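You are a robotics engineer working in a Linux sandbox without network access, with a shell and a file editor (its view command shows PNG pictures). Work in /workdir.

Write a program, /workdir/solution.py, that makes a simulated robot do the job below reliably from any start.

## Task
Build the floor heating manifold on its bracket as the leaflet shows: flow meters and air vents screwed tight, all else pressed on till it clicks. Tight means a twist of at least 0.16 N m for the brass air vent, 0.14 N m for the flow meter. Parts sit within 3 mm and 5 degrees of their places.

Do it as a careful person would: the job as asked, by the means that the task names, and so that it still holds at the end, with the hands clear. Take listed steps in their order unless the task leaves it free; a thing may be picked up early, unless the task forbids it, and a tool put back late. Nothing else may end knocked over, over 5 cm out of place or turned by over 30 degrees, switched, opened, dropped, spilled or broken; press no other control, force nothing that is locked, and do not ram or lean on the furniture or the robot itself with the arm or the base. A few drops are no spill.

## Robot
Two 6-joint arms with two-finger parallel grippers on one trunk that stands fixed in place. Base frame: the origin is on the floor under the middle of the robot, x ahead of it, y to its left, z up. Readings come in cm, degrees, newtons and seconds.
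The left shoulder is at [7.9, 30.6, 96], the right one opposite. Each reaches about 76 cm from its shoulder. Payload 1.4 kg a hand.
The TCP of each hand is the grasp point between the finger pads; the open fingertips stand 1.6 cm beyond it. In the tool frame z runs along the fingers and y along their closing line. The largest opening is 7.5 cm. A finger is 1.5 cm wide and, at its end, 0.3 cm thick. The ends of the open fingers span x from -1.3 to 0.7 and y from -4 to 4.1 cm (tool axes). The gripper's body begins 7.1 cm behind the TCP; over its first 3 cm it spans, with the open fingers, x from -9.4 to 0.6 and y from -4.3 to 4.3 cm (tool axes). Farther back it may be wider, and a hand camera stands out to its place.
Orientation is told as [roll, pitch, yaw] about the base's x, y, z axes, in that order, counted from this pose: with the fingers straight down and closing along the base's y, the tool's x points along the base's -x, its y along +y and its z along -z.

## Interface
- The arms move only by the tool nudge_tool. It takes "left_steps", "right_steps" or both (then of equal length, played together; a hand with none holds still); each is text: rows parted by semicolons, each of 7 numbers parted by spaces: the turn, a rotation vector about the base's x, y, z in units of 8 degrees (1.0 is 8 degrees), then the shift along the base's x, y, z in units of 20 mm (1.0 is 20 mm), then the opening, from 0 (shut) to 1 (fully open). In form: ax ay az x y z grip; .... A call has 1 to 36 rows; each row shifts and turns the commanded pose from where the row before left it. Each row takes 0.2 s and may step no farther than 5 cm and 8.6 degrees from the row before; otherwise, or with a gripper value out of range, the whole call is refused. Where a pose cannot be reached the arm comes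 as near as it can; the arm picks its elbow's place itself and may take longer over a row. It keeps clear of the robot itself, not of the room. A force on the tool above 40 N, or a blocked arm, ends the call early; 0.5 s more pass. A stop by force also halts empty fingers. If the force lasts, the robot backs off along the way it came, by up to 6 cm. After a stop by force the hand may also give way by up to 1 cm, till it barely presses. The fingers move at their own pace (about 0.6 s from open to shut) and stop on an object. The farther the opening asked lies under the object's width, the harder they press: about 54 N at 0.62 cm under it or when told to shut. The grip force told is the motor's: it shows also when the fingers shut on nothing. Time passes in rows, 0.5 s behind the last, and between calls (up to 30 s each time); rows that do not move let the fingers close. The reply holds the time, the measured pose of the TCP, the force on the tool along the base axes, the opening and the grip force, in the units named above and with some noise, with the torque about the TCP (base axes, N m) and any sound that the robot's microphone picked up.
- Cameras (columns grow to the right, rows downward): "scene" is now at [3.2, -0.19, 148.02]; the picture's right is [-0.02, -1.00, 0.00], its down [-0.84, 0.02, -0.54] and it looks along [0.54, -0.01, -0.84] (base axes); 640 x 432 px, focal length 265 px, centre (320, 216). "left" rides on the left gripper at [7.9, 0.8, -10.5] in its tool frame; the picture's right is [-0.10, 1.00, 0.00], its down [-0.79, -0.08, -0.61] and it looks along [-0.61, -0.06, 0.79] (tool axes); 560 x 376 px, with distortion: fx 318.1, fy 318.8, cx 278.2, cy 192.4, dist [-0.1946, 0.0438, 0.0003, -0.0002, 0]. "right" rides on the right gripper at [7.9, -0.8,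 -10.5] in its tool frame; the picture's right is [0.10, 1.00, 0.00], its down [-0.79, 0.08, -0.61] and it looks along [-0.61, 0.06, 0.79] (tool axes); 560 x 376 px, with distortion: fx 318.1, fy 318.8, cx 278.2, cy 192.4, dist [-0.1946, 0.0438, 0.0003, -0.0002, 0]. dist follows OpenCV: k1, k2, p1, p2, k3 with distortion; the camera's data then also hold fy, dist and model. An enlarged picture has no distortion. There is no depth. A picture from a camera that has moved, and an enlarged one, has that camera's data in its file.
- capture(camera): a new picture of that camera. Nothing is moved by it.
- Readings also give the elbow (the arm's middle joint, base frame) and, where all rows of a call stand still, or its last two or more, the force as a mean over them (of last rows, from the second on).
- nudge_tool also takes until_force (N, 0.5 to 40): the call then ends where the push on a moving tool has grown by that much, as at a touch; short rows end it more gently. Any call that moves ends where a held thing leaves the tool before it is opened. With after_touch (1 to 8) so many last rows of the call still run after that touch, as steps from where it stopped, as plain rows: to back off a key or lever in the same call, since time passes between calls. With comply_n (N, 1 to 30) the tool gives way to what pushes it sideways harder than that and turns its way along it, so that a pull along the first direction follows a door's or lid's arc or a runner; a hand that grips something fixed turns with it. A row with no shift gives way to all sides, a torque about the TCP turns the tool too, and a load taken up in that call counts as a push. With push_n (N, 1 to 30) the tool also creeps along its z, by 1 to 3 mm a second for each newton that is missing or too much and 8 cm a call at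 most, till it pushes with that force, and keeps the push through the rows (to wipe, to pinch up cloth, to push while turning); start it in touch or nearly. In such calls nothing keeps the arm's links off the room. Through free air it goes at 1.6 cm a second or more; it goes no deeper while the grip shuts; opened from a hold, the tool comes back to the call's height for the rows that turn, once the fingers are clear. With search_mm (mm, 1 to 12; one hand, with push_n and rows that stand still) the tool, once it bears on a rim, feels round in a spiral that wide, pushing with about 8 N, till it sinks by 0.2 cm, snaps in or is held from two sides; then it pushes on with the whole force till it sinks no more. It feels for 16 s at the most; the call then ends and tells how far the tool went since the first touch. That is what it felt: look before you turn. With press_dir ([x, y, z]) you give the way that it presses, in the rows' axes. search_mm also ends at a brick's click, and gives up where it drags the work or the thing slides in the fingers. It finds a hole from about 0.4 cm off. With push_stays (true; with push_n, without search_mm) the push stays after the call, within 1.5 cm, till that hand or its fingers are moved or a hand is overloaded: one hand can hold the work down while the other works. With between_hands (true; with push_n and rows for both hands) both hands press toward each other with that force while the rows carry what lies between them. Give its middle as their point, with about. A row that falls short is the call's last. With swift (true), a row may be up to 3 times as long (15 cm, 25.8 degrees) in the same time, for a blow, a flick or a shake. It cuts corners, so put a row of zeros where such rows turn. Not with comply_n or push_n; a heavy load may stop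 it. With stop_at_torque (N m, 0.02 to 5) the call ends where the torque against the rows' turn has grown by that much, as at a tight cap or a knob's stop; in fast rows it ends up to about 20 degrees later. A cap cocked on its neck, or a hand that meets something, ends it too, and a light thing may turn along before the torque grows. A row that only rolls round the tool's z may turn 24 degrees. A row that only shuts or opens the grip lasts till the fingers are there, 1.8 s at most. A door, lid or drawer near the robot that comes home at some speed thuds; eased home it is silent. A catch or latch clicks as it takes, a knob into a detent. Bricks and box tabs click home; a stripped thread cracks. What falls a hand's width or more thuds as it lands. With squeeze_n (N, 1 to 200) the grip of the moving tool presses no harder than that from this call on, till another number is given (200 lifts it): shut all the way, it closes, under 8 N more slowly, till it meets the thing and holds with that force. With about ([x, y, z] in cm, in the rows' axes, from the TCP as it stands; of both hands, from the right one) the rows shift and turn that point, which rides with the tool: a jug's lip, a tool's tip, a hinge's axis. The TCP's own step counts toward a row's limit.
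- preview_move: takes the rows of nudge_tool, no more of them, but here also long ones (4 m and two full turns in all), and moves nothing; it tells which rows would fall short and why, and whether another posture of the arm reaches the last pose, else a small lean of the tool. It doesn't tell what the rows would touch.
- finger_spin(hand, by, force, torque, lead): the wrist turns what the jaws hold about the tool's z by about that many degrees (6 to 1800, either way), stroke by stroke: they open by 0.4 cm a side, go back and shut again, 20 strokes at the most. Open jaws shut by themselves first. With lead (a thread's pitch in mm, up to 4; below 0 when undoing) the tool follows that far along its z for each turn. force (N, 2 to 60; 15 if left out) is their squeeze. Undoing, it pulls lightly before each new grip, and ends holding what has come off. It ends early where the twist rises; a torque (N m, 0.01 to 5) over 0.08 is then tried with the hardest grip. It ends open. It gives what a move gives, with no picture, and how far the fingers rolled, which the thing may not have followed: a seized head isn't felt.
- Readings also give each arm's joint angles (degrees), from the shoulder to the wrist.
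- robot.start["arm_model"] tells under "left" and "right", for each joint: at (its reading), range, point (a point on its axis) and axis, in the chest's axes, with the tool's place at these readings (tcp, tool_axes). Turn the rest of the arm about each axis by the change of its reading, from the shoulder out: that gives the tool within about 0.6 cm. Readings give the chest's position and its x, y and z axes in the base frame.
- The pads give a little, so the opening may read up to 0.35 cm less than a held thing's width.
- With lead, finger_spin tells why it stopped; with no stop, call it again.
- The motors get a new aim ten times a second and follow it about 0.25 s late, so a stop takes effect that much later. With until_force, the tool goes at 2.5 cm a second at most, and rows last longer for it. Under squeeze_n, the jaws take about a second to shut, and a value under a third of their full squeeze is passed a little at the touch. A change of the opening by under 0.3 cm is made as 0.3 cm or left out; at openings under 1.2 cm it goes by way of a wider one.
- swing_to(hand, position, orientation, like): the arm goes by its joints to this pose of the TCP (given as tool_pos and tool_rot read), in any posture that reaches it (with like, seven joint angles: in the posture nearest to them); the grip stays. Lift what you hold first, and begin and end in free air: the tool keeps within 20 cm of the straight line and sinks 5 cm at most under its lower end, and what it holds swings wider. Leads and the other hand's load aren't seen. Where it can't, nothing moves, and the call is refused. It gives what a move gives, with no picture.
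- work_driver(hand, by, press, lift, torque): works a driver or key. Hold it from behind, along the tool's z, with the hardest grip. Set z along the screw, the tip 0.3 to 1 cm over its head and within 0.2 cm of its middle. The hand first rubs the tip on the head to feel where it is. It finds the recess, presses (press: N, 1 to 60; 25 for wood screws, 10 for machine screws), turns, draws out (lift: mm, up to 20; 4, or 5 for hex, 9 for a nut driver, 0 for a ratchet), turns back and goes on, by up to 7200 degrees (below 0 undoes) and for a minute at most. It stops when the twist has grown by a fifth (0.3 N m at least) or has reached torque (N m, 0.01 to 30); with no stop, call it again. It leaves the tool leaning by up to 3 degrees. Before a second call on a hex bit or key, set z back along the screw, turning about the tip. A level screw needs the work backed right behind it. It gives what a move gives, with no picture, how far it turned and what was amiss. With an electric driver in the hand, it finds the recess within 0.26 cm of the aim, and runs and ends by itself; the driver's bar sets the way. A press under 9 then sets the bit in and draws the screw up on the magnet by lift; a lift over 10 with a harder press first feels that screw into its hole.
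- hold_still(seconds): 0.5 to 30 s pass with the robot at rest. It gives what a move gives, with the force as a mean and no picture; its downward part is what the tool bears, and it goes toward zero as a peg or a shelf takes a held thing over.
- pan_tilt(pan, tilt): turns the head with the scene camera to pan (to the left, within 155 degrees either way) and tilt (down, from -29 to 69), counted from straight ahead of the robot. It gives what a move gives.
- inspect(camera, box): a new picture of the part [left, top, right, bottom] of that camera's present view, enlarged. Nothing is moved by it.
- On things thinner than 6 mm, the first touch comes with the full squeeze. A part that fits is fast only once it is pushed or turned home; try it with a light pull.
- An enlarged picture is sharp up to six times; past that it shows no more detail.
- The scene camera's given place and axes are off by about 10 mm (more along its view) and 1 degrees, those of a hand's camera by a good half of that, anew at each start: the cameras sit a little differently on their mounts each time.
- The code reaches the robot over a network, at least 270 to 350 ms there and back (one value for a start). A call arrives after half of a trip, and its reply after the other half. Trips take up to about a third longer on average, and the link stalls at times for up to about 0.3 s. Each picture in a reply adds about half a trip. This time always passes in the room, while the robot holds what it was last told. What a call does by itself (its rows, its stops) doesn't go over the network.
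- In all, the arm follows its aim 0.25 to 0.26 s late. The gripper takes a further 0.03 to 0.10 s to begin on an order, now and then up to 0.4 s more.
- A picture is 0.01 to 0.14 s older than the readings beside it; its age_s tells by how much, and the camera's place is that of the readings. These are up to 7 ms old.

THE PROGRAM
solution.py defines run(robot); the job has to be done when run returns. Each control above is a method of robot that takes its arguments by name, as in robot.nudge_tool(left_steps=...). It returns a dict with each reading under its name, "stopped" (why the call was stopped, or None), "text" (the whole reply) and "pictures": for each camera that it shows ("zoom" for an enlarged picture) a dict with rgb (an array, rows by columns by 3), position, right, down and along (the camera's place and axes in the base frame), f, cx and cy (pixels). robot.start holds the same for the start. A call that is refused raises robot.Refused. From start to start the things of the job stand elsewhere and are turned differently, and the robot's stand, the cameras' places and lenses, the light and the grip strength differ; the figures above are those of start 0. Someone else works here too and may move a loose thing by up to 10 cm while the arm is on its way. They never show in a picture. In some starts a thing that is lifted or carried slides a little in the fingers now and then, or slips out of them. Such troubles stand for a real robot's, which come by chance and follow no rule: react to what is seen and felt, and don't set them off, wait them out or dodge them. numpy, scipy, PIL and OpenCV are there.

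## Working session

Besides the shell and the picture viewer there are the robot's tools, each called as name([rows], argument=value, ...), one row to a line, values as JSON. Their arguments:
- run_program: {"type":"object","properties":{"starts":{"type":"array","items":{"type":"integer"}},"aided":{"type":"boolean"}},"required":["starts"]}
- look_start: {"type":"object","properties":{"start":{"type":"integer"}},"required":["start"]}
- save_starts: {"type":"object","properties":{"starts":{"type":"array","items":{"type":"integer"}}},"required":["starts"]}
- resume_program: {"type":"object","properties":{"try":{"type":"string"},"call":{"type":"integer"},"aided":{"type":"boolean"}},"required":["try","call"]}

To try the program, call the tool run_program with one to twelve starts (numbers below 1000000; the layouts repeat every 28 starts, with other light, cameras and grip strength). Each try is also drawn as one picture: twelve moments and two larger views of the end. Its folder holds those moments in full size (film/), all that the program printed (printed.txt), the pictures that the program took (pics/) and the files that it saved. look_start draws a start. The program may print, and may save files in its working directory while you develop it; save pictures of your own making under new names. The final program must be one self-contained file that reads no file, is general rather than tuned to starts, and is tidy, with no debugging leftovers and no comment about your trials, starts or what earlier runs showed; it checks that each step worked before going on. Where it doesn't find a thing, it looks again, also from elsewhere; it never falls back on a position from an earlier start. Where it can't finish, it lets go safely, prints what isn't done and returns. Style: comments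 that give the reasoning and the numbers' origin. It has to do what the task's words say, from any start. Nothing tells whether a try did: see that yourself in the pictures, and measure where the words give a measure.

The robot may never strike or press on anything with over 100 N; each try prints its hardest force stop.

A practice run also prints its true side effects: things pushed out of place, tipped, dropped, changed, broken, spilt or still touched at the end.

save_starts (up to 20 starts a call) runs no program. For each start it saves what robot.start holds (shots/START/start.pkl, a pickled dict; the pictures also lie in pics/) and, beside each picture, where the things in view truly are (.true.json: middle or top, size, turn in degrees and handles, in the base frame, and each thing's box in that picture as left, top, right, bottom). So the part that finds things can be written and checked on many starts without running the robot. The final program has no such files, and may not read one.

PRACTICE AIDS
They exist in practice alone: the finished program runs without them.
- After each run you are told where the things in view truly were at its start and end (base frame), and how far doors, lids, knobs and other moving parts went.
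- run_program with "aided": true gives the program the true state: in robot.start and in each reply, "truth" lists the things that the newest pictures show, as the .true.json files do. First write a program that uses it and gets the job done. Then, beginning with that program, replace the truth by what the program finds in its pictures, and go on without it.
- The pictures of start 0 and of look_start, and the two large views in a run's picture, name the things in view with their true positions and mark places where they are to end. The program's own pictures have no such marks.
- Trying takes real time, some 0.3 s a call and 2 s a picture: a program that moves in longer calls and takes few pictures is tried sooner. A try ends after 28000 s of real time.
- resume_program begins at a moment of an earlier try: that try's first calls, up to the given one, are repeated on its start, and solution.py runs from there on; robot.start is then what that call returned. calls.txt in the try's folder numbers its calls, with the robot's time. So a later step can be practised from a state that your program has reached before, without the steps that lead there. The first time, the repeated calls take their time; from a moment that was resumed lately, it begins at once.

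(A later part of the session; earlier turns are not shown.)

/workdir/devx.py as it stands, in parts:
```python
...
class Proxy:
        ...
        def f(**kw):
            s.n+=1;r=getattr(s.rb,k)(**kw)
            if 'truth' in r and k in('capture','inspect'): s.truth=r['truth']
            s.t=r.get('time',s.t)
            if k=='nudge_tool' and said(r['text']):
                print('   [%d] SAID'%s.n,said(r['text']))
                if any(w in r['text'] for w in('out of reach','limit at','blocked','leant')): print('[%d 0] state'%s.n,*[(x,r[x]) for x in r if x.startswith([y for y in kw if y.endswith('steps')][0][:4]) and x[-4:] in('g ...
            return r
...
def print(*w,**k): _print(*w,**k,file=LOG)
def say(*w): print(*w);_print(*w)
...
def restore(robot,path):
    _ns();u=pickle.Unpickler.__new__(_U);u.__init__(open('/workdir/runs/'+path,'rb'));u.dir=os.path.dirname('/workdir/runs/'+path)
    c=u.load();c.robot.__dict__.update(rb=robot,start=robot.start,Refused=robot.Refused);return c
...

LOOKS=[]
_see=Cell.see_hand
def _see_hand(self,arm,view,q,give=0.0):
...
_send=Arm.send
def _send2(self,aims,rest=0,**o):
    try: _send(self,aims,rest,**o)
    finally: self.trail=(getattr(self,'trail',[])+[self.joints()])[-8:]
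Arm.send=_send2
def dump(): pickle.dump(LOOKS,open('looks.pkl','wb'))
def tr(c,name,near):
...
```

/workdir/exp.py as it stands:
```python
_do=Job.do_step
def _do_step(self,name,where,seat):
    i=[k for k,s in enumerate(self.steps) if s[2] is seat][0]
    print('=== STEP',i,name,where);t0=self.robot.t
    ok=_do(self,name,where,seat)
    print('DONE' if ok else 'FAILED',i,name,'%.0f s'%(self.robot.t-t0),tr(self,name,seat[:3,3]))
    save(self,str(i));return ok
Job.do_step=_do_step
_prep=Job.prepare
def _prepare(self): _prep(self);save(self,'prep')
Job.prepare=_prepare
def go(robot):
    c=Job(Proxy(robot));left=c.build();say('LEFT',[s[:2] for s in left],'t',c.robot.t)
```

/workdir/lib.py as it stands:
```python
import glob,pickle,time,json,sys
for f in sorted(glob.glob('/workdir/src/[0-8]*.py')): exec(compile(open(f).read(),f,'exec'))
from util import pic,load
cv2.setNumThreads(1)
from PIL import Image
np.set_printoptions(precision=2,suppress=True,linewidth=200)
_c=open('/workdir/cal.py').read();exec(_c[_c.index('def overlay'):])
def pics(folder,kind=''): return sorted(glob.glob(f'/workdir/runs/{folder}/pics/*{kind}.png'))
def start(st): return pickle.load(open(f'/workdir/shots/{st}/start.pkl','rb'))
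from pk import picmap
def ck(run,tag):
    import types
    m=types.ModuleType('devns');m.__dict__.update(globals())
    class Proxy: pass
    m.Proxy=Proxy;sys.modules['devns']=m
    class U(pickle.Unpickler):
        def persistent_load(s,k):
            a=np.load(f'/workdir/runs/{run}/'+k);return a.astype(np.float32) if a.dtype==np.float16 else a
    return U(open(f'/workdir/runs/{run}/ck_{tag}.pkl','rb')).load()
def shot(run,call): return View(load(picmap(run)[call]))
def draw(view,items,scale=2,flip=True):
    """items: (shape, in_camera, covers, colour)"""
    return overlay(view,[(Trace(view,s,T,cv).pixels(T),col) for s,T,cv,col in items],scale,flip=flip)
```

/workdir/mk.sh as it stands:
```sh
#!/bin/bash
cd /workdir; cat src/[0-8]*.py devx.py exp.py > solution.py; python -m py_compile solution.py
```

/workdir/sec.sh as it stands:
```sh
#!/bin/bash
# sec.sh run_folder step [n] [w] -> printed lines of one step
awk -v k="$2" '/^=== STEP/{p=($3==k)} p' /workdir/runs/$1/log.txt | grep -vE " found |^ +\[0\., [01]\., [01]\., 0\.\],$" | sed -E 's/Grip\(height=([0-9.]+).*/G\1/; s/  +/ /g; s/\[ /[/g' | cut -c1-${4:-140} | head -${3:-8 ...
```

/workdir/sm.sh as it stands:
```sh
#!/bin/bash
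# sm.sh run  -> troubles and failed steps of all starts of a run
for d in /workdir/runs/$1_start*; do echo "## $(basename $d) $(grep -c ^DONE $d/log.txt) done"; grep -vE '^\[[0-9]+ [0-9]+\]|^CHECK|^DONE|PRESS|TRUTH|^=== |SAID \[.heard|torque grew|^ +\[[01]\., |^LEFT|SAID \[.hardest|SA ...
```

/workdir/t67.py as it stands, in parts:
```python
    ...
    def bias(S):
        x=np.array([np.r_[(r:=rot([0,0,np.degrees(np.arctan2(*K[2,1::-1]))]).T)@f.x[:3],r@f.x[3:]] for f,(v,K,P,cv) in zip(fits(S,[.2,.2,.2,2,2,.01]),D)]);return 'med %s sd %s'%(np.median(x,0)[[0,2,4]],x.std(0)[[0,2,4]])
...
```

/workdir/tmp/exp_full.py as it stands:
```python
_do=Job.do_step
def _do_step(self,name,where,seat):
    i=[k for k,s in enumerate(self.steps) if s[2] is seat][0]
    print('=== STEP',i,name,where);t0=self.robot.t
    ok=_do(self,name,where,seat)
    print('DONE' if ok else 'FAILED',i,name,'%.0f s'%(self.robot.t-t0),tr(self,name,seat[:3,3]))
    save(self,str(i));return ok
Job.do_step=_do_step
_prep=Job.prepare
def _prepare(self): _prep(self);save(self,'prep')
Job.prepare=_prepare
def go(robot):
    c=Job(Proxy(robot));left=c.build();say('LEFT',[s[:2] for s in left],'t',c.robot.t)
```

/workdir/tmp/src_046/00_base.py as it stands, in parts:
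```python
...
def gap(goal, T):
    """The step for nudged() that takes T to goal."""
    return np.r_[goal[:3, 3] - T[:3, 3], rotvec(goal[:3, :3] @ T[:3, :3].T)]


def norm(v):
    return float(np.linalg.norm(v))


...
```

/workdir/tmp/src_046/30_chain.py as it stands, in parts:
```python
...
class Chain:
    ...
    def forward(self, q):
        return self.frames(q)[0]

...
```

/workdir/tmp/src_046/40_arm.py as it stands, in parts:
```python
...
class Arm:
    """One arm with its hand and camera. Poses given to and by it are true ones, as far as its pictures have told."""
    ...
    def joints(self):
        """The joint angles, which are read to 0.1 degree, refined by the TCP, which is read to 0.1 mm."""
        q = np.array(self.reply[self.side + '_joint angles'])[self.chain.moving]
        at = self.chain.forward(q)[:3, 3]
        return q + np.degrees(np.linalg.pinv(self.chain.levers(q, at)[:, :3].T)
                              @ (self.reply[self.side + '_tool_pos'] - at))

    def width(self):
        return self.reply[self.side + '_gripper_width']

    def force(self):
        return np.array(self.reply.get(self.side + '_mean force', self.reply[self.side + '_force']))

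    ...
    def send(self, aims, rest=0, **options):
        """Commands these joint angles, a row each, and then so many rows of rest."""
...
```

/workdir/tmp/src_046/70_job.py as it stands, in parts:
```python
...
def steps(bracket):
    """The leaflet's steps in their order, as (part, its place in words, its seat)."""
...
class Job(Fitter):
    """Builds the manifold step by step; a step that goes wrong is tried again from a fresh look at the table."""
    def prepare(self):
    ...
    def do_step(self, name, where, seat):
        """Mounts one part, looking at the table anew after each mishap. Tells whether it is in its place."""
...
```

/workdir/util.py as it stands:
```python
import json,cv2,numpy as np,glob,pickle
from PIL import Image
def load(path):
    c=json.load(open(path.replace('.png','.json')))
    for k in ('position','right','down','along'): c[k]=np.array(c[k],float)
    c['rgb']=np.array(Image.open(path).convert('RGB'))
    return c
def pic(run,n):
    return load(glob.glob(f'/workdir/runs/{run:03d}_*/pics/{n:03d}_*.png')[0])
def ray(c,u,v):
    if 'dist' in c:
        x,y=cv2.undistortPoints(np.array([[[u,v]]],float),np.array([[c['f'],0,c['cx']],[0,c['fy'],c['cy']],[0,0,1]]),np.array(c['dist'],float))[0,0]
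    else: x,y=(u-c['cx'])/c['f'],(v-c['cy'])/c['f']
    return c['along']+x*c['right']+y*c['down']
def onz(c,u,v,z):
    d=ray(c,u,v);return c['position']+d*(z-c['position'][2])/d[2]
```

```bash
cd /workdir; ./sec.sh 047_start65 4 200 200 | grep -vE "turned|width|torque grew" | head -60; ./sec.sh 047_start67 2 200 200 | grep -vE "turned|width|torque grew" | head -50
```

```text
=== STEP 4 flow meter right socket
[328 687] plan 1.03 right flow meter [66.3 -32.83] 0.0 (4.3, 0.5, 1.6) 55 -15.0 52.5 -22.5
[330 695] thing flow meter 0.96 66 [0.07 -0.33 -0. -0. 0. 0. ]
[332 698] thing flow meter 0.94 87 [0. 0.02 0. 0. -0. -0. ]
[334 701] thing flow meter 0.87 138 [0.05 0.01 0. 0. -0. -0. ]
[339 715] held 0.66 0.86 SLID [-0.04 0.01 -0.23 0.01 0.06 0.03]
[339 715] hand 0.77 937 [0.08 -0.18 -0.11 0.1 0.05 -0.11]
[339 715] off [-0.17 -0.23 0.13 0.41 0.54 -0.18]
[341 717] held 0.88 0.88 [0.01 0. -0.02 -0.04 0.02 0.06]
[341 717] hand 0.75 944 [-0.03 0.1 0.07 0.08 -0.08 0.09]
[341 717] off [0.02 0.1 0.04 0.23 -0.09 -0.21]
[344 722] held 0.82 0.83 [0.05 -0.01 -0.04 0.08 -0.01 -0.17]
[344 722] hand 0.75 1010 [-0.04 0.1 0.17 0.11 -0.3 0.1 ]
[344 722] gauge [-0.03 -0.06 0.55 0.21 0.08 0.49] by joints [-0.02 -0.19 0.42] [-4.59 -1.9 3.55]
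[348 729] held 0.78 0.83 [-0.01 0.03 0.06 -0.33 0.04 0.74]
[348 729] hand 0.78 585 [-0.07 0.1 -0.21 0.13 0.27 -0.01]
[348 729] gauge [-0.19 0.27 0.48 -0.85 0.5 0.4 ] by joints [-0.15 0.12 0.73] [-0.48 -2.16 -8.28]
[352 736] stroke right 1.0 60 75.0 -30.0
[354 741] hand 0.76 1083 [-0.07 0.2 -0.04 0.05 0.08 0.2 ]
[356 744] hand 0.74 1312 [-0.05 0.09 0.08 0.19 -0.31 0.22]
[358 747] hand 0.75 1133 [-0.09 0.05 -0.03 0.05 -0.13 -0.02]
 [420] SAID ["right hand out of reach, approached as far as the arm can: row 1 (row 1: the arm can't take that pose from this posture; short by 0.0 cm and 6.0 degrees)"]
[420 0] state ('right_tool_pos', [62.11, -7.76, 87.43]) ('right_force', [0.6, 0.0, -0.4]) ('right_mean force', [1.64, 0.79, -0.57]) ('right_finger_force', 0.0) ('right_joint angles', [13.4, 50.0, 0.0,
flow meter, right socket: right arm stays 1.5 cm off its aim
[432 910] stroke right 1.0 50 60.0 -22.5
[434 919] hand 0.79 798 [0.01 -0.04 0.04 0.09 0.06 0.03]
[436 922] hand 0.75 1049 [-0.06 0.11 0.02 0.1 0.01 -0.01]
[438 926] hand 0.73 1134 [-0.09 0.08 0.01 0.06 -0.09 0.08]
flow meter, right socket: right arm stays 2.1 cm off its aim
[449 944] stroke right 1.0 65 60.0 -30.0
[451 953] hand 0.76 901 [0.03 -0.05 0.07 0.01 0.14 0.11]
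[453 956] hand 0.71 1133 [-0.04 0.13 0.02 0.11 -0.23 0.18]
[455 959] hand 0.74 1260 [0. 0. 0.03 0.06 -0.17 -0.08]
[478 992] hand 0.82 411 [0.02 -0.14 -0.13 0. 0.09 -0.08]
[478 992] inspect flow meter 0.77 93 [0.05 0.02 0.03 0.02 -0.01 0. ]
DONE 4 flow meter 305 s [62.5, -7.0] t0 z85.8
CHECKPOINT 4 478
=== STEP 2 flow meter left socket
[75 185] plan 0.95 right flow meter [59.23 -32.27] 0.0 (1.15, 0.3, 2.54) 40 -22.5 60.0 -15.0
[78 198] thing flow meter 0.91 94 [0.06 -0.29 0. -0.01 -0. -0. ]
[80 201] thing flow meter 0.91 105 [-0.08 -0.08 -0. -0.02 0.01 -0. ]
[82 204] thing flow meter 0.82 170 [0.05 -0.01 -0. -0.01 -0. -0. ]
[87 218] held 0.49 0.7 SLID [-0.06 0.02 -0.13 0.21 0.04 -0.13]
[87 218] hand 0.67 1060 [0.1 -0.12 0.05 -0.04 0.13 -0.02]
[87 218] off [0.08 -0.24 0.06 -0.25 -0.03 -0.11]
[89 221] held 0.7 0.71 [-0. 0.01 -0.01 -0.09 0.02 0.09]
[89 221] hand 0.68 1071 [0.09 -0.14 -0.02 -0.11 0.02 -0.06]
[89 221] off [-0.03 -0.06 -0.07 -0.02 0.34 -0.14]
[92 225] held 0.7 0.72 [-0.05 -0.01 0.06 0.04 -0.05 -0.05]
[92 225] hand 0.67 1128 [0.04 -0.09 -0.03 0.07 0.07 -0.11]
[92 225] gauge [-0.07 -0.14 0.52 -0.37 0.11 0.02] by joints [-0.05 -0.04 0.54] [0.11 -0.16 -0.32]
[96 233] held 0.74 0.79 [-0.06 -0.01 0.05 -0.34 0.01 0.26]
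[96 233] hand 0.71 1121 [-0.08 0.05 -0.24 -0.08 -0.1 -0.18]
[96 233] gauge [-0.09 -0.07 0.45 -0.37 -0.02 -0.83] by joints [-0.04 -0.12 0.63] [-1.36 -3.82 -8.9 ]
[100 241] stroke right 1.0 45 82.5 -22.5
[102 246] hand 0.72 745 [-0.2 0.22 -0.16 -0.02 0.05 0.1 ]
[104 249] hand 0.73 747 [0.08 -0.04 0.12 0.02 0.25 -0.25]
[106 253] hand 0.65 998 [-0.09 -0.02 -0.06 -0.1 0.1 0.03]
flow meter, left socket: right arm stays 1.1 cm off its aim
[148 348] stroke left 1.0 55 22.5 -82.5
[150 358] hand 0.78 1028 [0.1 0.13 0.03 -0.07 -0.02 0.1 ]
[152 361] hand 0.72 1212 [-0.19 -0.18 0.04 -0.09 -0.15 -0.2 ]
[154 364] hand 0.72 1006 [0.12 -0.05 -0.07 0.11 -0.05 -0.31]
flow meter, left socket: left arm stays 1.4 cm off its aim
[185 431] stroke right 1.0 55 67.5 -30.0
[187 441] hand 0.74 614 [0. -0.07 -0.03 0.06 -0.11 -0.02]
[189 444] hand 0.71 667 [-0.16 0.25 0.03 0.04 0.03 -0.01]
[191 448] hand 0.7 1116 [0.12 -0.01 -0.04 -0.16 0.12 0.01]
[213 481] hand 0.75 236 [0.01 -0.09 -0.08 0.03 0.01 -0.19]
[213 481] inspect flow meter 0.8 105 [-0.05 -0.03 0.05 0.04 -0.08 0. ]
DONE 2 flow meter 296 s [57.5, -1.0] t0 z85.8
CHECKPOINT 2 213
```

```bash
cd /workdir; ./sec.sh 047_start68 4 200 200 | grep -vE "turned|width|torque grew" | head -24; ./sec.sh 047_start63 4 200 200 | grep -vE "turned|torque grew" | head -24;  ./sec.sh 047_start60 13 200 200 | head -24
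```

```text
=== STEP 4 flow meter right socket
[338 698] plan 0.85 right flow meter [65.57 -38.39] 0.0 (3.0, 0.5, 1.6) 45 22.5 60.0 -15.0
[340 706] thing flow meter 0.95 70 [0.14 0.07 0. -0. -0. -0. ]
[342 709] thing flow meter 0.93 97 [-0.03 -0.08 0. -0.01 -0.01 -0. ]
[345 712] thing flow meter 0.84 173 [0.02 -0.01 -0. -0.03 -0.01 -0. ]
[350 725] held 0.52 0.79 SLID [-0.14 -0. -0.25 0.12 0.05 -0.12]
[350 725] hand 0.75 1243 [-0.19 0.06 -0.2 -0.11 0.18 0.01]
[350 725] off [-0.22 -0.13 0.09 -0.37 0.1 0.05]
[355 732] held 0.81 0.81 [0.02 0. -0.05 -0.1 0.02 0.12]
[355 732] hand 0.75 1253 [0.04 -0.06 -0.04 0.03 0.04 0.05]
[355 732] off [-0.13 -0.06 -0.08 -0.09 0.35 -0.04]
[358 736] held 0.82 0.85 [-0.01 0. 0.11 0.11 0.01 -0.1 ]
[358 736] hand 0.73 1294 [0.08 -0.04 0.09 0.09 -0.11 -0.02]
[358 736] gauge [-0.09 -0.12 0.58 -0.36 0.01 -0.33] by joints [-0.13 -0.13 0.43] [0.03 0.5 -0.81]
[362 744] held 0.64 0.72 SLID [-0.02 0.02 0.12 -0.19 -0. 0.31]
[362 744] hand 0.75 967 [-0.09 0.1 -0.19 0.04 0.17 0.12]
[362 744] gauge [-0.01 0.28 0.45 0.24 -0.8 0.28] by joints [0.09 0.14 0.57] [-0.1 -1.52 -9.92]
[366 751] stroke right 1.0 60 82.5 -30.0
[368 756] hand 0.78 1237 [0.01 0.14 -0. 0.05 -0.04 0.03]
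[370 759] hand 0.77 1405 [0.1 -0.17 0.1 0.13 -0.18 -0.05]
[372 762] hand 0.4 948 [-0.26 -0.15 0.02 -0.81 -0.17 0.34]
flow meter, right socket: right arm stays 1.0 cm off its aim
[411 850] stroke right 1.0 60 67.5 -30.0
[413 859] hand 0.8 1203 [0.01 0.02 0.06 0.15 -0.07 -0.01]
=== STEP 4 flow meter right socket
[298 666] plan 0.87 right flow meter [68.46 -33.04] 0.0 (3.0, 0.5, 1.6) 45 7.5 45.0 -30.0
[300 674] thing flow meter 0.97 73 [-0.11 -0.06 -0. -0.01 -0. 0. ]
[302 677] thing flow meter 0.92 96 [0.08 0.02 -0. -0.01 -0. -0. ]
[304 680] thing flow meter 0.82 170 [0.09 0.04 -0. 0.01 0.01 -0. ]
[305 683] width 1.51
[311 695] held 0.73 0.86 SLID [0.13 -0.02 -0.25 -0.13 0.05 0.03]
[311 695] hand 0.77 1075 [0.02 -0.12 0.05 0.11 0.02 -0.21]
[311 695] off [-0.24 -0.2 0.06 0.01 0.34 -0.05]
[314 698] held 0.84 0.85 [0.02 -0. -0.05 0.01 0.04 -0.04]
[314 698] hand 0.76 1081 [-0.05 -0.07 -0.14 -0.08 0.11 -0.1 ]
[314 698] off [-0.13 -0.08 -0.17 -0.01 0.2 -0.19]
[316 700] held 0.86 0.87 [0.02 -0. -0.04 -0.03 0.04 0.02]
[316 700] hand 0.76 1098 [0.04 -0.06 0.07 0.04 -0.03 -0.14]
[316 700] off [-0.03 -0.05 -0.11 -0.06 -0.03 0.07]
[319 705] held 0.85 0.86 [-0.02 0. 0.06 0.02 -0.02 -0.01]
[319 705] hand 0.76 1131 [0.01 -0.13 0.17 0. -0.16 -0.16]
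[319 705] gauge [-0.11 -0.13 0.55 0.07 0.34 -0.18] by joints [-0.17 -0.06 0.35] [-1.45 -1.23 4.36]
[323 712] held 0.78 0.8 [0.04 -0.01 -0.1 0.24 0.01 -0.29]
[323 712] hand 0.78 596 [0.01 -0.03 -0.17 0.02 -0.02 -0.12]
[323 712] gauge [0.04 0.05 0.51 -0.29 -1.42 0.41] by joints [0.07 0.11 0.63] [-0.17 -2.22 -10.4 ]
[327 720] stroke right 1.0 65 82.5 -30.0
[329 725] hand 0.75 1051 [0.01 0.16 0.09 0.05 -0.08 0.11]
[331 728] hand 0.73 1185 [0.08 -0.19 0.03 0.03 -0.16 -0.06]
=== STEP 13 red thermometer red bar
[794 1714] plan 1.0 right red thermometer [56.08 -27.63] 0.0 (2.25, 0.15, 4.0) 50 0.0 0.0 -7.5
[796 1725] thing red thermometer 0.85 79 [0.15 -0.16 -0. -0. -0.02 0. ]
[798 1728] thing red thermometer 0.78 109 [0.03 -0.07 0. -0.01 -0.01 -0. ]
[800 1730] thing red thermometer 0.79 356 [-0.12 -0.04 0. -0.02 -0.04 0. ]
[801 1733] width 3.9
[806 1747] held 0.76 0.79 [0.07 0. -0.11 0.16 -0.2 -0.19]
[806 1747] hand 0.76 1016 [-0.28 0.15 -0.02 -0.23 0.2 0.41]
[806 1747] off [-0.28 0.08 -0.16 -0.45 0.12 0.34]
[810 1752] held 0.75 0.78 [0.07 0.01 -0.11 0.24 -0.23 -0.28]
[810 1752] hand 0.78 1018 [-0.02 0.03 -0.03 -0.03 0.11 0.1 ]
[810 1752] off [0.07 0.13 -0.04 0.21 -0.23 0.05]
[812 1755] held 0.79 0.79 [0.07 0. -0.12 0.11 -0.22 -0.13]
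[812 1755] hand 0.77 1016 [-0.04 0.02 -0.11 -0.03 0.16 0.11]
[812 1755] off [-0.03 0.02 -0. -0.06 0.04 0.07]
[815 1759] held 0.73 0.78 [0.1 0. -0.16 -0.12 -0.2 0.16]
[815 1759] hand 0.74 906 [-0.03 -0.01 0.05 -0.06 -0.14 0.03]
[815 1759] gauge [-0.01 -0.03 1.13 -0.12 0.26 0.16] by joints [-0.01 -0.08 1.06] [-1.18 -1.59 -0.1 ]
[820 1768] plan 0.96 left red thermometer [53.82 9.95] 0.0 (2.25, 0.15, 4.0) 80 -60.0 -52.5 -82.5
[823 1782] hand 0.72 879 [0.1 0.12 -0.02 0.02 0.15 0.33]
[823 1782] thing red thermometer 0.83 50 [0.04 -0.38 -0.34 -0.41 1.12 0. ]
[825 1786] hand 0.72 926 [0. 0.01 0.01 -0.09 0.05 -0. ]
[825 1786] thing red thermometer 0.85 72 [-0.02 0.13 -0. 0.69 -0.18 -0.01]
[829 1792] hand 0.64 1101 [-0. 0.04 0.03 -0.12 0.08 0.1 ]
```

```bash
cd /workdir; python - <<'E'
s=open('devx.py').read()
s=s.replace("""    try: _send(self,aims,rest,**o)
    finally: self.trail=(getattr(self,'trail',[])+[self.joints()])[-8:]""","""    try: _send(self,aims,rest,**o)
    finally:
        self.trail=(getattr(self,'trail',[])+[self.joints()])[-8:];r=self.reply;k=self.side
        SENDS.append(dict(call=self.robot.n,side=k,aims=np.array(aims),rest=rest,aim=self.aim.copy(),goal=self.goal.copy(),q=self.joints(),raw=r[k+'_joint angles'],bias=self.bias.copy(),way=self.way.copy(),pos=r[k+'_tool_pos'],rot=r[k+'_tool_rot'],force=self.force(),width=self.width(),t=r['time'],opt=o,caller=[f.name for f in __import__('traceback').extract_stack()[-6:-1]],held=self.held and self.held.name))""")
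s=s.replace("LOOKS=[]\n","LOOKS=[];SENDS=[]\n").replace("def dump(): pickle.dump(LOOKS,open('looks.pkl','wb'))","def dump(): pickle.dump(LOOKS,open('looks.pkl','wb'));pickle.dump(SENDS,open('sends.pkl','wb'))")
open('devx.py','w').write(s)
E
grep CHECK runs/047_start67/log.txt | head -3; grep CHECK runs/047_start65/log.txt | head -6; grep CHECK runs/047_start63/log.txt | head -8
cat > tmp/exp_res.py <<'E'
def go(robot):
    import glob
    c=restore(robot,CK)
    for i in STEPS: c.do_step(*c.steps[i])
    say('t',c.robot.t)
E
res() { (cat tmp/exp_full.py tmp/exp_res.py; echo "CK='$1';STEPS=$2") > exp.py; ./mk.sh; }; declare -f res > res.sh; echo 'res "$@"' >> res.sh; chmod +x res.sh; bash res.sh 047_start67/ck_1.pkl "[2]"
```

```text
CHECKPOINT prep 23
CHECKPOINT 0 49
CHECKPOINT 1 75
CHECKPOINT prep 21
CHECKPOINT 0 51
CHECKPOINT 1 88
CHECKPOINT 2 207
CHECKPOINT 3 328
CHECKPOINT 4 478
CHECKPOINT prep 23
CHECKPOINT 0 57
CHECKPOINT 1 89
CHECKPOINT 2 197
CHECKPOINT 3 298
CHECKPOINT 4 419
CHECKPOINT 5 527
CHECKPOINT 6 623
```

resume_program(try="047_start67", call=75, aided=true)

```text
start 67: the program ran to its end; ended at 415 s after 107 calls; force stops 0; side effects: none; picture: runs/048_start67/film.png
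truly, at the start (base frame, cm): red flow bar middle [46.1, 24.1, 78.3], turned 21.0 degrees; blue return bar middle [49.0, 16.6, 78.3], turned 21.0 degrees; flow meter middle [58.6, -26.8, 78.6], turned -94.0 degrees; flow meter middle [58.2, -32.8, 78.6], turned -94.0 degrees; flow meter middle [57.9, -38.7, 78.6], turned -94.0 degrees; red locking collar middle [40.6, 3.5, 74.9], turned -59.0 degrees; red locking collar middle [40.3, -6.7, 74.9], turned -96.0 degrees; red locking collar middle [37.8, -13.7, 74.9], turned -86.0 degrees; brass air vent middle [52.6, -26.4, 78.3], turned -94.0 degrees; brass air vent middle [51.9, -38.4, 78.3], turned -94.0 degrees; white valve head middle [35.5, -22.5, 76.7], turned -78.0 degrees; white valve head middle [38.6, -33.6, 76.7], turned -79.0 degrees; white valve head middle [38.0, -43.7, 76.7], turned -79.0 degrees; red thermometer middle [46.1, -26.0, 75.8], turned -94.0 degrees; blue thermometer middle [45.4, -37.9, 75.8], turned -94.0 degrees; bar rest middle [48.3, 20.7, 75.3], turned -69.0 degrees
truly, at the end (base frame, cm): red flow bar middle [57.5, -5.7, 84.3], turned -90.0 degrees; blue return bar middle [47.5, -5.7, 80.3], turned -90.0 degrees; flow meter middle [58.6, -26.8, 78.6], turned -94.0 degrees; flow meter middle [57.5, -1.0, 89.0], turned -15.0 degrees; flow meter middle [57.9, -38.7, 78.6], turned -94.0 degrees; red locking collar middle [40.6, 3.5, 74.9], turned -59.0 degrees; red locking collar middle [40.3, -6.7, 74.9], turned -96.0 degrees; red locking collar middle [37.8, -13.7, 74.9], turned -86.0 degrees; brass air vent middle [52.6, -26.4, 78.3], turned -94.0 degrees; brass air vent middle [51.9, -38.4, 78.3], turned -94.0 degrees; white valve head middle [35.5, -22.5, 76.7], turned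 -78.0 degrees; white valve head middle [38.6, -33.6, 76.7], turned -79.0 degrees; white valve head middle [38.0, -43.7, 76.7], turned -79.0 degrees; red thermometer middle [46.1, -26.0, 75.8], turned -94.0 degrees; blue thermometer middle [45.4, -37.9, 75.8], turned -94.0 degrees; bar rest middle [48.3, 20.7, 75.3], turned -69.0 degrees
t 414.2
```

```bash
cd /workdir; ./sm.sh 048; cat > sd.py <<'E'
"""sd.py run first last : the moves of these calls"""
from lib import *
S=pickle.load(open(f'runs/{sys.argv[1]}/sends.pkl','rb'));c=ck(sys.argv[1],sorted(f[f.rfind('ck_')+3:-4] for f in glob.glob(f'runs/{sys.argv[1]}/ck_*'))[0])
np.set_printoptions(precision=1)
for s in S:
    if int(sys.argv[2])<=s['call']<=int(sys.argv[3]):
        ch=c.arms[s['side']].chain;e=gap(ch.forward(s['q']),ch.forward(s['goal']))
        print(s['call'],s['side'][0],[x for x in s['caller'] if x not in('follow','move','_send2')][-1],len(s['aims']),s['rest'],'goal',s['goal'],'q-goal',s['q']-s['goal'],'bias',s['bias'],'err',e,'F',s['force'])
E
python sd.py 048_start67 104 150 | sed 's/  */ /g; s/\[ /[/g' | grep -v " hand "
```

```text
## 048_start67 1 done
t 414.2
105 r screw 7 2 goal [21.8 60.3 38.9 51.6 50. -51.2] q-goal [-0. 0.3 -0.4 0.5 0.1 0.1] bias [0. 0.1 -0.3 0.1 -0.1 0. ] err [-0.1 -0.1 -0.1 -0.2 0.4 -0.1] F [-2.3 -0.3 0.2]
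107 r settle 2 2 goal [21.7 60.3 40.9 49.6 49.9 -51.1] q-goal [0.1 -1. 1.9 -1.3 0.1 -0.1] bias [0. -0. -0.1 -0.1 -0.1 -0. ] err [-0.1 0. 0. 0.1 -0.5 0.1] F [2.6 1. -0.1]
109 r turn 14 2 goal [36.9 60. 41.3 49.5 125.6 50.4] q-goal [0. 0.5 -0.8 0.3 0.2 -1. ] bias [0. 0.4 -0.9 0.5 -0.2 -0. ] err [0. -0. -0.1 -0.8 0.2 0.7] F [-1.9 -2.8 0.8]
111 r screw 14 0 goal [21.7 60.3 40.9 49.6 49.9 -51.1] q-goal [-0. 0.9 -1. 0.6 -0. 0.3] bias [0. 0.4 -0.9 0.5 -0.2 -0. ] err [0. 0. -0.4 -0.1 0.7 -0.2] F [-2. 0. -0.4]
112 r settle 1 2 goal [21.7 60.3 40.9 49.6 49.9 -51.1] q-goal [-0. 0.9 -1.1 0.7 -0.3 -0.2] bias [0. 0.4 -0.9 0.5 -0.2 -0. ] err [-0. 0.1 -0.3 0. 0.5 0.3] F [2.6 1.2 0.2]
113 r settle 1 2 goal [21.7 60.3 40.9 49.6 49.9 -51.1] q-goal [0.1 -0. -0.3 0.1 0.1 0.2] bias [0. 0. -0.4 0.2 -0. 0.1] err [-0. 0.1 0.1 0. 0. -0.1] F [4.5 1.5 0.1]
115 r turn 14 2 goal [36.9 60. 41.3 49.5 125.6 50.4] q-goal [-0. 0. 0. -0.1 -0.3 -0.8] bias [-0. 0. -0.3 0.1 -0. -0. ] err [-0. 0. -0.1 -0.3 0.3 0.7] F [-2.2 -2.5 0.9]
117 r screw 14 0 goal [21.7 60.3 40.9 49.6 49.9 -51.1] q-goal [-0. -0.3 0.8 -2.2 0.6 1.5] bias [-0. 0. -0.3 0.1 -0. -0. ] err [0.5 0.1 0.1 0.3 -0.6 -1.3] F [-3.2 -1.1 -1.1]
118 r settle 1 2 goal [21.7 60.3 40.9 49.6 49.9 -51.1] q-goal [-0. -0.2 0.2 -0. 0.2 -0.2] bias [-0. 0. -0.3 0.1 -0. -0. ] err [0. -0.1 0. -0.2 -0.2 0. ] F [-3.6 -1.1 -0.3]
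120 r turn 14 2 goal [36.9 60. 41.3 49.5 125.6 50.4] q-goal [0.1 -0.4 1.1 -0.9 -0.1 -0.8] bias [-0. 0.1 -0.4 0.1 -0.1 0.1] err [-0.1 0. -0.2 -0.3 0.1 0.7] F [-1.8 -2.4 0.9]
122 r screw 14 0 goal [21.7 60.3 40.9 49.6 49.9 -51.1] q-goal [-0.1 -0.3 1. -2.5 0.5 1.9] bias [-0. 0.1 -0.4 0.1 -0.1 0.1] err [0.5 0.1 0. 0.5 -0.4 -1.6] F [-3.3 0. -0.1]
123 r settle 1 2 goal [21.7 60.3 40.9 49.6 49.9 -51.1] q-goal [-0.1 -0.2 0.3 -0.2 -0.1 0.1] bias [-0. 0.1 -0.4 0.1 -0.1 0.1] err [-0. -0. 0.1 0.1 0.1 -0.1] F [-4. -1.4 -0.4]
125 r turn 14 2 goal [36.9 60. 41.3 49.5 125.6 50.4] q-goal [0. -0. -0.1 -0.1 0.1 -1. ] bias [0. 0.2 -0.6 0.2 -0.1 -0. ] err [0. -0.1 0.1 -0.6 0.1 0.7] F [-2.8 -2.4 1. ]
127 r screw 14 0 goal [21.7 60.3 40.9 49.6 49.9 -51.1] q-goal [-0.1 -0. 0.6 -2.3 0.5 1.7] bias [0. 0.2 -0.6 0.2 -0.1 -0. ] err [0.6 0.1 0. 0.5 -0.6 -1.5] F [-2.9 -1.7 0. ]
128 r settle 1 2 goal [21.7 60.3 40.9 49.6 49.9 -51.1] q-goal [-0.1 0. 0.3 -0.2 -0.3 0. ] bias [0. 0.2 -0.6 0.2 -0.1 -0. ] err [-0. -0. -0.1 0.2 0.3 0. ] F [-3.1 -1. -0.5]
130 r turn 14 2 goal [36.9 60. 41.3 49.5 125.6 50.4] q-goal [0. 0.5 -0.4 0.3 -0.4 -0.7] bias [0.1 0.2 -0.7 0.3 0.1 -0. ] err [-0.1 0.1 -0.3 -0.4 0.7 0.8] F [-1.2 -3. 0.1]
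132 r screw 14 0 goal [21.7 60.3 40.9 49.6 49.9 -51.1] q-goal [0. 0.8 -0.9 0.8 0.2 0.1] bias [0.1 0.2 -0.7 0.3 0.1 -0. ] err [-0. -0. -0.3 -0.3 0.6 -0.1] F [2.1 1.5 -0.2]
133 r settle 1 2 goal [21.7 60.3 40.9 49.6 49.9 -51.1] q-goal [0. 0.6 -0.5 0.8 0.2 0.1] bias [0.1 0.2 -0.7 0.3 0.1 -0. ] err [-0.2 -0.1 -0.4 -0.5 0.9 -0.1] F [4. 1.4 -0.3]
134 r settle 1 2 goal [21.7 60.3 40.9 49.6 49.9 -51.1] q-goal [-0. -0.6 0.6 -0.7 0.1 0.1] bias [0. -0.1 -0.5 -0.1 -0. -0.1] err [0.1 0. 0.3 0.2 -0.6 -0.1] F [4.2 1.4 0.3]
135 r settle 1 2 goal [21.7 60.3 40.9 49.6 49.9 -51.1] q-goal [0. -0.1 -0.2 0.3 -0. -0.4] bias [0.1 0.2 -0.8 0.2 -0. -0.1] err [0. 0.1 0.3 0. -0.4 0.3] F [-1.1 0.1 0.2]
137 r turn 14 2 goal [36.9 60. 41.3 49.5 125.6 50.4] q-goal [0. 0. -0.3 0. 0.1 -1.3] bias [0. 0.2 -0.6 0.1 -0. 0. ] err [0. -0. 0.2 -0.8 0.1 0.9] F [-2. -2.5 1.3]
139 r screw 14 0 goal [21.7 60.3 40.9 49.6 49.9 -51.1] q-goal [-0. 0.3 -0.4 -2.2 0.4 1.7] bias [0. 0.2 -0.6 0.1 -0. 0. ] err [0.8 0.3 0.2 0.8 -1. -1.3] F [-2.4 -1.2 -0.7]
140 r settle 1 2 goal [21.7 60.3 40.9 49.6 49.9 -51.1] q-goal [-0. 0.6 -1.3 0.8 -0. -0.2] bias [0. 0.2 -0.6 0.1 -0. 0. ] err [0.1 -0. 0.1 -0. 0. 0.1] F [-3.9 -1.2 -0.5]
142 r turn 14 2 goal [23.8 49.1 64.3 26.8 61.2 -32. ] q-goal [0. 0. 0. 0. 0. 0.] bias [0. 0. 0. 0. 0. 0.] err [0. 0. 0. 0. 0. 0.] F [-2.6 -1.4 0.4]
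144 r screw 3 0 goal [21.7 60.3 40.9 49.6 49.9 -51.1] q-goal [0. 0.7 -1.1 -0.3 -0.2 -0.4] bias [0. 0. 0. 0. 0. 0.] err [0.4 0.2 0.1 0.4 -0.8 0.4] F [-3.9 -1. 0. ]
145 r settle 1 2 goal [21.7 60.3 40.9 49.6 49.9 -51.1] q-goal [0. 0.8 -1.6 1.8 -0.7 -1.6] bias [0. 0. 0. 0. 0. 0.] err [-0.2 0.1 0. 0. -0.1 1.4] F [-3.8 -1. -0.1]
147 r turn 14 2 goal [36.9 60. 41.3 49.5 125.6 50.4] q-goal [0.1 -1.9 4.1 -3.8 0.2 -2. ] bias [-0. -0.4 0.7 -0.8 0.3 0.7] err [0.1 -0. 0. -0.5 -0.9 1.4] F [-1.4 -3. 0.2]
149 r screw 13 0 goal [21.7 60.3 40.9 49.6 49.9 -51.1] q-goal [-0. 0.4 -0.9 -0.2 -0.4 -0.1] bias [-0. -0.4 0.7 -0.8 0.3 0.7] err [0.3 0.2 0.3 0.6 -0.6 0.2] F [-2.6 -1.5 -0.8]
150 r settle 1 2 goal [21.7 60.3 40.9 49.6 49.9 -51.1] q-goal [-0.1 0.8 -1.9 1.7 -0.7 -1. ] bias [-0. -0.4 0.7 -0.8 0.3 0.7] err [-0.1 0.1 0.1 0.3 0.1 0.9] F [-4. -1.3 -0.3]
```

```bash
cd /workdir; grep -B8 -A6 "\[420\] SAID" runs/047_start65/log.txt | cut -c1-330; grep -B12 "stays 1" runs/047_start67/log.txt | cut -c1-200 | grep -v width;  grep -B10 "stays 1" runs/047_start68/log.txt | cut -c1-200 | grep -v width; grep -B10 "stays 2" runs/047_start65/log.txt | cut -c1-200 | grep -v width; grep -B6 "\[345\] SAID" runs/047_start63/log.txt | cut -c1-200
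```

```text
[407 866]   width 2.5
[408 870]   turned 105.16 False 0.07 2.52
[412 878]   width 2.5
   [413] SAID ['stopped in row 6 (right hand): the torque grew by the amount asked; the commanded pose is now the measured one']
[413 881]   turned 29.8 True -0.3 2.5
[418 889]   width 2.47
   [419] SAID ['stopped in row 5 (right hand): the torque grew by the amount asked; the commanded pose is now the measured one']
[419 891]   turned 18.58 True -0.25 2.5
   [420] SAID ["right hand out of reach, approached as far as the arm can: row 1 (row 1: the arm can't take that pose from this posture; short by 0.0 cm and 6.0 degrees)"]
[420 0] state ('right_tool_pos', [62.11, -7.76, 87.43]) ('right_force', [0.6, 0.0, -0.4]) ('right_mean force', [1.64, 0.79, -0.57]) ('right_finger_force', 0.0) ('right_joint angles', [13.4, 50.0, 0.0, 72.6, 8.7, 53.1, -22.8])
flow meter, right socket: right arm stays 1.5 cm off its aim
[432 910]   stroke right 1.0 50 60.0 -22.5
[434 919]   hand 0.79 798 [ 0.01 -0.04  0.04  0.09  0.06  0.03]
[436 922]   hand 0.75 1049 [-0.06  0.11  0.02  0.1   0.01 -0.01]
[438 926]   hand 0.73 1134 [-0.09  0.08  0.01  0.06 -0.09  0.08]
[109 261]   turned 105.09 False 0.06 2.47
[114 274]   turned 105.22 False 0.05 2.51
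[119 287]   turned 104.73 False 0.03 2.51
   [124] SAID ['stopped in row 15 (right hand): the torque grew by the amount asked; the commanded pose is now the measured one']
[124 300]   turned 86.25 True -0.19 2.47
[130 314]   turned 102.67 False 0.01 2.47
[135 327]   turned 102.31 False 0.08 2.51
flow meter, left socket: right arm stays 1.1 cm off its aim
--
[150 358]   hand 0.78 1028 [ 0.1   0.13  0.03 -0.07 -0.02  0.1 ]
[152 361]   hand 0.72 1212 [-0.19 -0.18  0.04 -0.09 -0.15 -0.2 ]
[154 364]   hand 0.72 1006 [ 0.12 -0.05 -0.07  0.11 -0.05 -0.31]
[157 372]   turned 104.9 False 0.07 2.47
[162 385]   turned 104.54 False 0.1 2.51
[167 398]   turned 104.88 False 0.09 2.51
   [172] SAID ['stopped in row 16 (left hand): the torque grew by the amount asked; the commanded pose is now the measured one']
[172 410]   turned 103.97 True 0.27 2.51
flow meter, left socket: left arm stays 1.4 cm off its aim
[377 774]   turned 111.13 False 0.1 2.48
[382 789]   turned 110.81 False 0.1 2.48
[388 803]   turned 111.37 False 0.07 2.48
[393 815]   turned 110.93 False 0.04 2.48
[398 828]   turned 111.08 False 0.1 2.47
flow meter, right socket: right arm stays 1.0 cm off its aim
   [419] SAID ['stopped in row 5 (right hand): the torque grew by the amount asked; the commanded pose is now the measured one']
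[419 891]   turned 18.58 True -0.25 2.5
   [420] SAID ["right hand out of reach, approached as far as the arm can: row 1 (row 1: the arm can't take that pose from this posture; short by 0.0 cm and 6.0 degrees)"]
[420 0] state ('right_tool_pos', [62.11, -7.76, 87.43]) ('right_force', [0.6, 0.0, -0.4]) ('right_mean force', [1.64, 0.79, -0.57]) ('right_finger_force', 0.0) ('right_joint angles', [13.4, 50.0, 0.0,
flow meter, right socket: right arm stays 1.5 cm off its aim
[432 910]   stroke right 1.0 50 60.0 -22.5
[434 919]   hand 0.79 798 [ 0.01 -0.04  0.04  0.09  0.06  0.03]
[436 922]   hand 0.75 1049 [-0.06  0.11  0.02  0.1   0.01 -0.01]
[438 926]   hand 0.73 1134 [-0.09  0.08  0.01  0.06 -0.09  0.08]
flow meter, right socket: right arm stays 2.1 cm off its aim
[329 725]   hand 0.75 1051 [ 0.01  0.16  0.09  0.05 -0.08  0.11]
[331 728]   hand 0.73 1185 [ 0.08 -0.19  0.03  0.03 -0.16 -0.06]
[333 732]   hand 0.75 701 [-0.21  0.05 -0.02  0.05  0.03 -0.11]
[338 741]   width 2.49
[339 745]   turned 109.75 False 0.1 2.49
[344 755]   width 2.46
   [345] SAID ['stopped in row 9 (right hand): the force on the tool passed its limit at 40 N (the readings are from after the stop); the commanded pose is now the measured one']
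```

```bash
cd /workdir; python - <<'E'
from lib import *
s=start(0);print(s['arm_model']['right']['range'],s['arm_model']['right']['at'])
E
cat > tmp/exp_screw.py <<'E'
_mv=Arm.move
def _move(self,path,rest=2):
    _mv(self,path,rest)
    if rest and len(path):
        e=gap(self.chain.forward(self.joints()),self.chain.forward(path[-1]))
        if norm(e[:3])>0.9:
            print('[%d] BIG MISS'%self.robot.n,e,'goal',path[-1],'q',self.joints(),'aim',self.aim,'F',self.force())
            for _ in range(4):
                self.send([],rest=1);print('     then',self.joints(),gap(self.chain.forward(self.joints()),self.chain.forward(path[-1])),self.force())
Arm.move=_move
def go(robot):
    c=Job(Proxy(robot));c.prepare()
    for i in range(5): c.do_step(*c.steps[i])
    say('t',c.robot.t)
E
cat tmp/exp_full.py tmp/exp_screw.py > exp.py; ./mk.sh
```

```text
[[-148.0, 173.0], [-88.0, 118.0], [0.0, 0.0], [2.0, 175.0], [-88.0, 88.0], [2.0, 178.0], [-118.0, 118.0]] [6.51, 0.81, 0.0, 98.4, 80.47, 89.63, 6.09]
```

run_program(starts=[63,65,67,68], aided=true)

```text
start 63: the program ran to its end; ended at 934 s after 434 calls; force stops 1, the hardest at 43 N; side effects: none; picture: runs/049_start63/film.png
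truly, at the start (base frame, cm): red flow bar middle [48.5, 21.2, 78.3], turned 4.0 degrees; blue return bar middle [49.0, 13.2, 78.3], turned 4.0 degrees; flow meter middle [66.2, -32.8, 78.6], turned -105.0 degrees; flow meter middle [64.6, -38.6, 78.6], turned -105.0 degrees; red locking collar middle [46.2, 1.0, 74.9], turned -59.0 degrees; red locking collar middle [45.6, -7.5, 74.9], turned -102.0 degrees; red locking collar middle [39.5, -3.9, 74.9], turned -86.0 degrees; brass air vent middle [60.4, -31.3, 78.3], turned -105.0 degrees; brass air vent middle [57.3, -42.9, 78.3], turned -105.0 degrees; white valve head middle [43.1, -20.9, 76.7], turned -116.0 degrees; white valve head middle [41.1, -33.7, 76.7], turned -73.0 degrees; white valve head middle [42.4, -40.9, 76.7], turned -87.0 degrees; red thermometer middle [54.1, -29.7, 75.8], turned -105.0 degrees; blue thermometer middle [51.0, -41.3, 75.8], turned -105.0 degrees; drilled parts block middle [58.6, -37.1, 75.1], turned -105.0 degrees; bar rest middle [49.5, 17.3, 75.3], turned -86.0 degrees
truly, at the end (base frame, cm): red flow bar middle [62.5, -5.7, 84.3], turned -90.0 degrees; blue return bar middle [52.5, -5.7, 80.3], turned -90.0 degrees; flow meter middle [62.5, -12.0, 89.0], turned -69.0 degrees; flow meter middle [62.5, -6.5, 89.0], turned -68.0 degrees; flow meter middle [62.5, -1.0, 89.0], turned -102.0 degrees; red locking collar middle [46.2, 1.0, 74.9], turned -59.0 degrees; red locking collar middle [45.6, -7.5, 74.9], turned -102.0 degrees; red locking collar middle [39.5, -3.9, 74.9], turned -86.0 degrees; brass air vent middle [60.4, -31.3, 78.3], turned -105.0 degrees; brass air vent middle [57.3, -42.9, 78.3], turned -105.0 degrees; white valve head middle [43.1, -20.9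, 76.7], turned -116.0 degrees; white valve head middle [41.1, -33.7, 76.7], turned -73.0 degrees; white valve head middle [42.4, -40.9, 76.7], turned -87.0 degrees; red thermometer middle [54.1, -29.7, 75.8], turned -105.0 degrees; blue thermometer middle [51.0, -41.3, 75.8], turned -105.0 degrees; drilled parts block middle [58.6, -37.1, 75.1], turned -105.0 degrees
t 933.8

start 65: the program ran to its end; ended at 862 s after 406 calls; force stops 0; side effects: none; picture: runs/049_start65/film.png
truly, at the start (base frame, cm): red flow bar middle [55.0, 34.0, 78.3], turned -6.0 degrees; blue return bar middle [54.1, 26.0, 78.3], turned -6.0 degrees; flow meter middle [63.5, -22.8, 78.6], turned -78.0 degrees; flow meter middle [64.8, -28.6, 78.6], turned -78.0 degrees; flow meter middle [66.0, -34.5, 78.6], turned -78.0 degrees; red locking collar middle [42.8, 13.6, 74.9], turned -94.0 degrees; red locking collar middle [44.9, 5.9, 74.9], turned -113.0 degrees; red locking collar middle [46.0, -9.1, 74.9], turned -101.0 degrees; brass air vent middle [57.6, -24.0, 78.3], turned -78.0 degrees; brass air vent middle [60.1, -35.8, 78.3], turned -78.0 degrees; white valve head middle [41.2, -20.8, 76.7], turned -102.0 degrees; white valve head middle [44.3, -29.8, 76.7], turned -86.0 degrees; white valve head middle [41.0, -40.0, 76.7], turned -89.0 degrees; red thermometer middle [51.3, -25.4, 75.8], turned -78.0 degrees; blue thermometer middle [53.8, -37.1, 75.8], turned -78.0 degrees; bar rest middle [55.3, 29.9, 75.3], turned -96.0 degrees
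truly, at the end (base frame, cm): red flow bar middle [62.5, -0.7, 84.3], turned -90.0 degrees; blue return bar middle [52.5, -0.7, 80.3], turned -90.0 degrees; flow meter middle [62.5, -1.5, 89.0], turned -65.0 degrees; flow meter middle [62.5, 4.0, 89.0], turned -32.0 degrees; flow meter middle [62.5, -7.0, 89.0], turned -8.0 degrees; red locking collar middle [42.8, 13.6, 74.9], turned -94.0 degrees; red locking collar middle [44.9, 5.9, 74.9], turned -113.0 degrees; red locking collar middle [46.0, -9.1, 74.9], turned -101.0 degrees; brass air vent middle [57.6, -24.0, 78.3], turned -78.0 degrees; brass air vent middle [60.1, -35.8, 78.3], turned -78.0 degrees; white valve head middle [41.2, -20.8, 76.7], turned -102.0 degrees; white valve head middle [44.3, -29.8, 76.7], turned -86.0 degrees; white valve head middle [41.0, -40.0, 76.7], turned -89.0 degrees; red thermometer middle [51.3, -25.4, 75.8], turned -78.0 degrees; blue thermometer middle [53.8, -37.1, 75.8], turned -78.0 degrees; drilled parts block middle [58.6, -30.0, 75.1], turned -78.0 degrees
t 861.8

start 67: the program ran to its end; ended at 833 s after 377 calls; force stops 0; side effects: none; picture: runs/049_start67/film.png
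truly, at the start (base frame, cm): red flow bar middle [46.1, 24.1, 78.3], turned 21.0 degrees; blue return bar middle [49.0, 16.6, 78.3], turned 21.0 degrees; flow meter middle [58.6, -26.8, 78.6], turned -94.0 degrees; flow meter middle [58.2, -32.8, 78.6], turned -94.0 degrees; flow meter middle [57.9, -38.7, 78.6], turned -94.0 degrees; red locking collar middle [40.6, 3.5, 74.9], turned -59.0 degrees; red locking collar middle [40.3, -6.7, 74.9], turned -96.0 degrees; red locking collar middle [37.8, -13.7, 74.9], turned -86.0 degrees; brass air vent middle [52.6, -26.4, 78.3], turned -94.0 degrees; brass air vent middle [51.9, -38.4, 78.3], turned -94.0 degrees; white valve head middle [35.5, -22.5, 76.7], turned -78.0 degrees; white valve head middle [38.6, -33.6, 76.7], turned -79.0 degrees; white valve head middle [38.0, -43.7, 76.7], turned -79.0 degrees; red thermometer middle [46.1, -26.0, 75.8], turned -94.0 degrees; blue thermometer middle [45.4, -37.9, 75.8], turned -94.0 degrees; bar rest middle [48.3, 20.7, 75.3], turned -69.0 degrees
truly, at the end (base frame, cm): red flow bar middle [57.5, -5.7, 84.3], turned -90.0 degrees; blue return bar middle [47.5, -5.7, 80.3], turned -90.0 degrees; flow meter middle [57.5, -12.0, 89.0], turned -112.0 degrees; flow meter middle [57.5, -1.0, 89.0], turned -63.0 degrees; flow meter middle [57.5, -6.5, 89.0], turned -85.0 degrees; red locking collar middle [40.6, 3.5, 74.9], turned -59.0 degrees; red locking collar middle [40.3, -6.7, 74.9], turned -96.0 degrees; red locking collar middle [37.8, -13.7, 74.9], turned -86.0 degrees; brass air vent middle [52.6, -26.4, 78.3], turned -94.0 degrees; brass air vent middle [51.9, -38.3, 78.3], turned -94.0 degrees; white valve head middle [35.5, -22.5, 76.7], turned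 -78.0 degrees; white valve head middle [38.6, -33.6, 76.7], turned -79.0 degrees; white valve head middle [38.0, -43.7, 76.7], turned -79.0 degrees; red thermometer middle [46.1, -26.0, 75.8], turned -94.0 degrees; blue thermometer middle [45.4, -37.9, 75.8], turned -94.0 degrees; drilled parts block middle [52.0, -32.3, 75.1], turned -94.0 degrees
t 832.6

start 68: the program ran to its end; ended at 900 s after 426 calls; force stops 0; side effects: none; picture: runs/049_start68/film.png
truly, at the start (base frame, cm): red flow bar middle [49.2, 32.1, 78.3], turned -1.0 degrees; blue return bar middle [49.0, 24.1, 78.3], turned -1.0 degrees; flow meter middle [65.9, -25.8, 78.6], turned -88.0 degrees; flow meter middle [66.2, -31.8, 78.6], turned -88.0 degrees; flow meter middle [66.4, -37.8, 78.6], turned -88.0 degrees; red locking collar middle [44.7, 13.1, 74.9], turned -116.0 degrees; red locking collar middle [44.7, 4.8, 74.9], turned -74.0 degrees; red locking collar middle [44.3, -15.8, 74.9], turned -120.0 degrees; brass air vent middle [59.9, -26.0, 78.3], turned -88.0 degrees; brass air vent middle [60.4, -38.0, 78.3], turned -88.0 degrees; white valve head middle [41.4, -23.0, 76.7], turned -88.0 degrees; white valve head middle [46.7, -30.3, 76.7], turned -80.0 degrees; white valve head middle [46.7, -39.4, 76.7], turned -76.0 degrees; red thermometer middle [53.4, -26.3, 75.8], turned -88.0 degrees; blue thermometer middle [53.9, -38.3, 75.8], turned -88.0 degrees; bar rest middle [49.9, 28.1, 75.3], turned -91.0 degrees
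truly, at the end (base frame, cm): red flow bar middle [62.5, -0.7, 84.3], turned -90.0 degrees; blue return bar middle [52.5, -0.7, 80.3], turned -90.0 degrees; flow meter middle [62.5, 4.0, 89.0], turned -58.0 degrees; flow meter middle [62.5, -1.5, 89.0], turned -39.0 degrees; flow meter middle [62.5, -7.0, 89.0], turned -61.0 degrees; red locking collar middle [44.7, 13.1, 74.9], turned -116.0 degrees; red locking collar middle [44.7, 4.8, 74.9], turned -74.0 degrees; red locking collar middle [44.3, -15.8, 74.9], turned -120.0 degrees; brass air vent middle [59.9, -26.0, 78.3], turned -88.0 degrees; brass air vent middle [60.4, -38.0, 78.3], turned -88.0 degrees; white valve head middle [41.4, -23.0, 76.7], turned -88.0 degrees; white valve head middle [46.7, -30.3, 76.7], turned -80.0 degrees; white valve head middle [46.7, -39.4, 76.7], turned -76.0 degrees; red thermometer middle [53.4, -26.3, 75.8], turned -88.0 degrees; blue thermometer middle [53.9, -38.3, 75.8], turned -88.0 degrees; drilled parts block middle [59.9, -32.0, 75.1], turned -88.0 degrees
t 899.1
```

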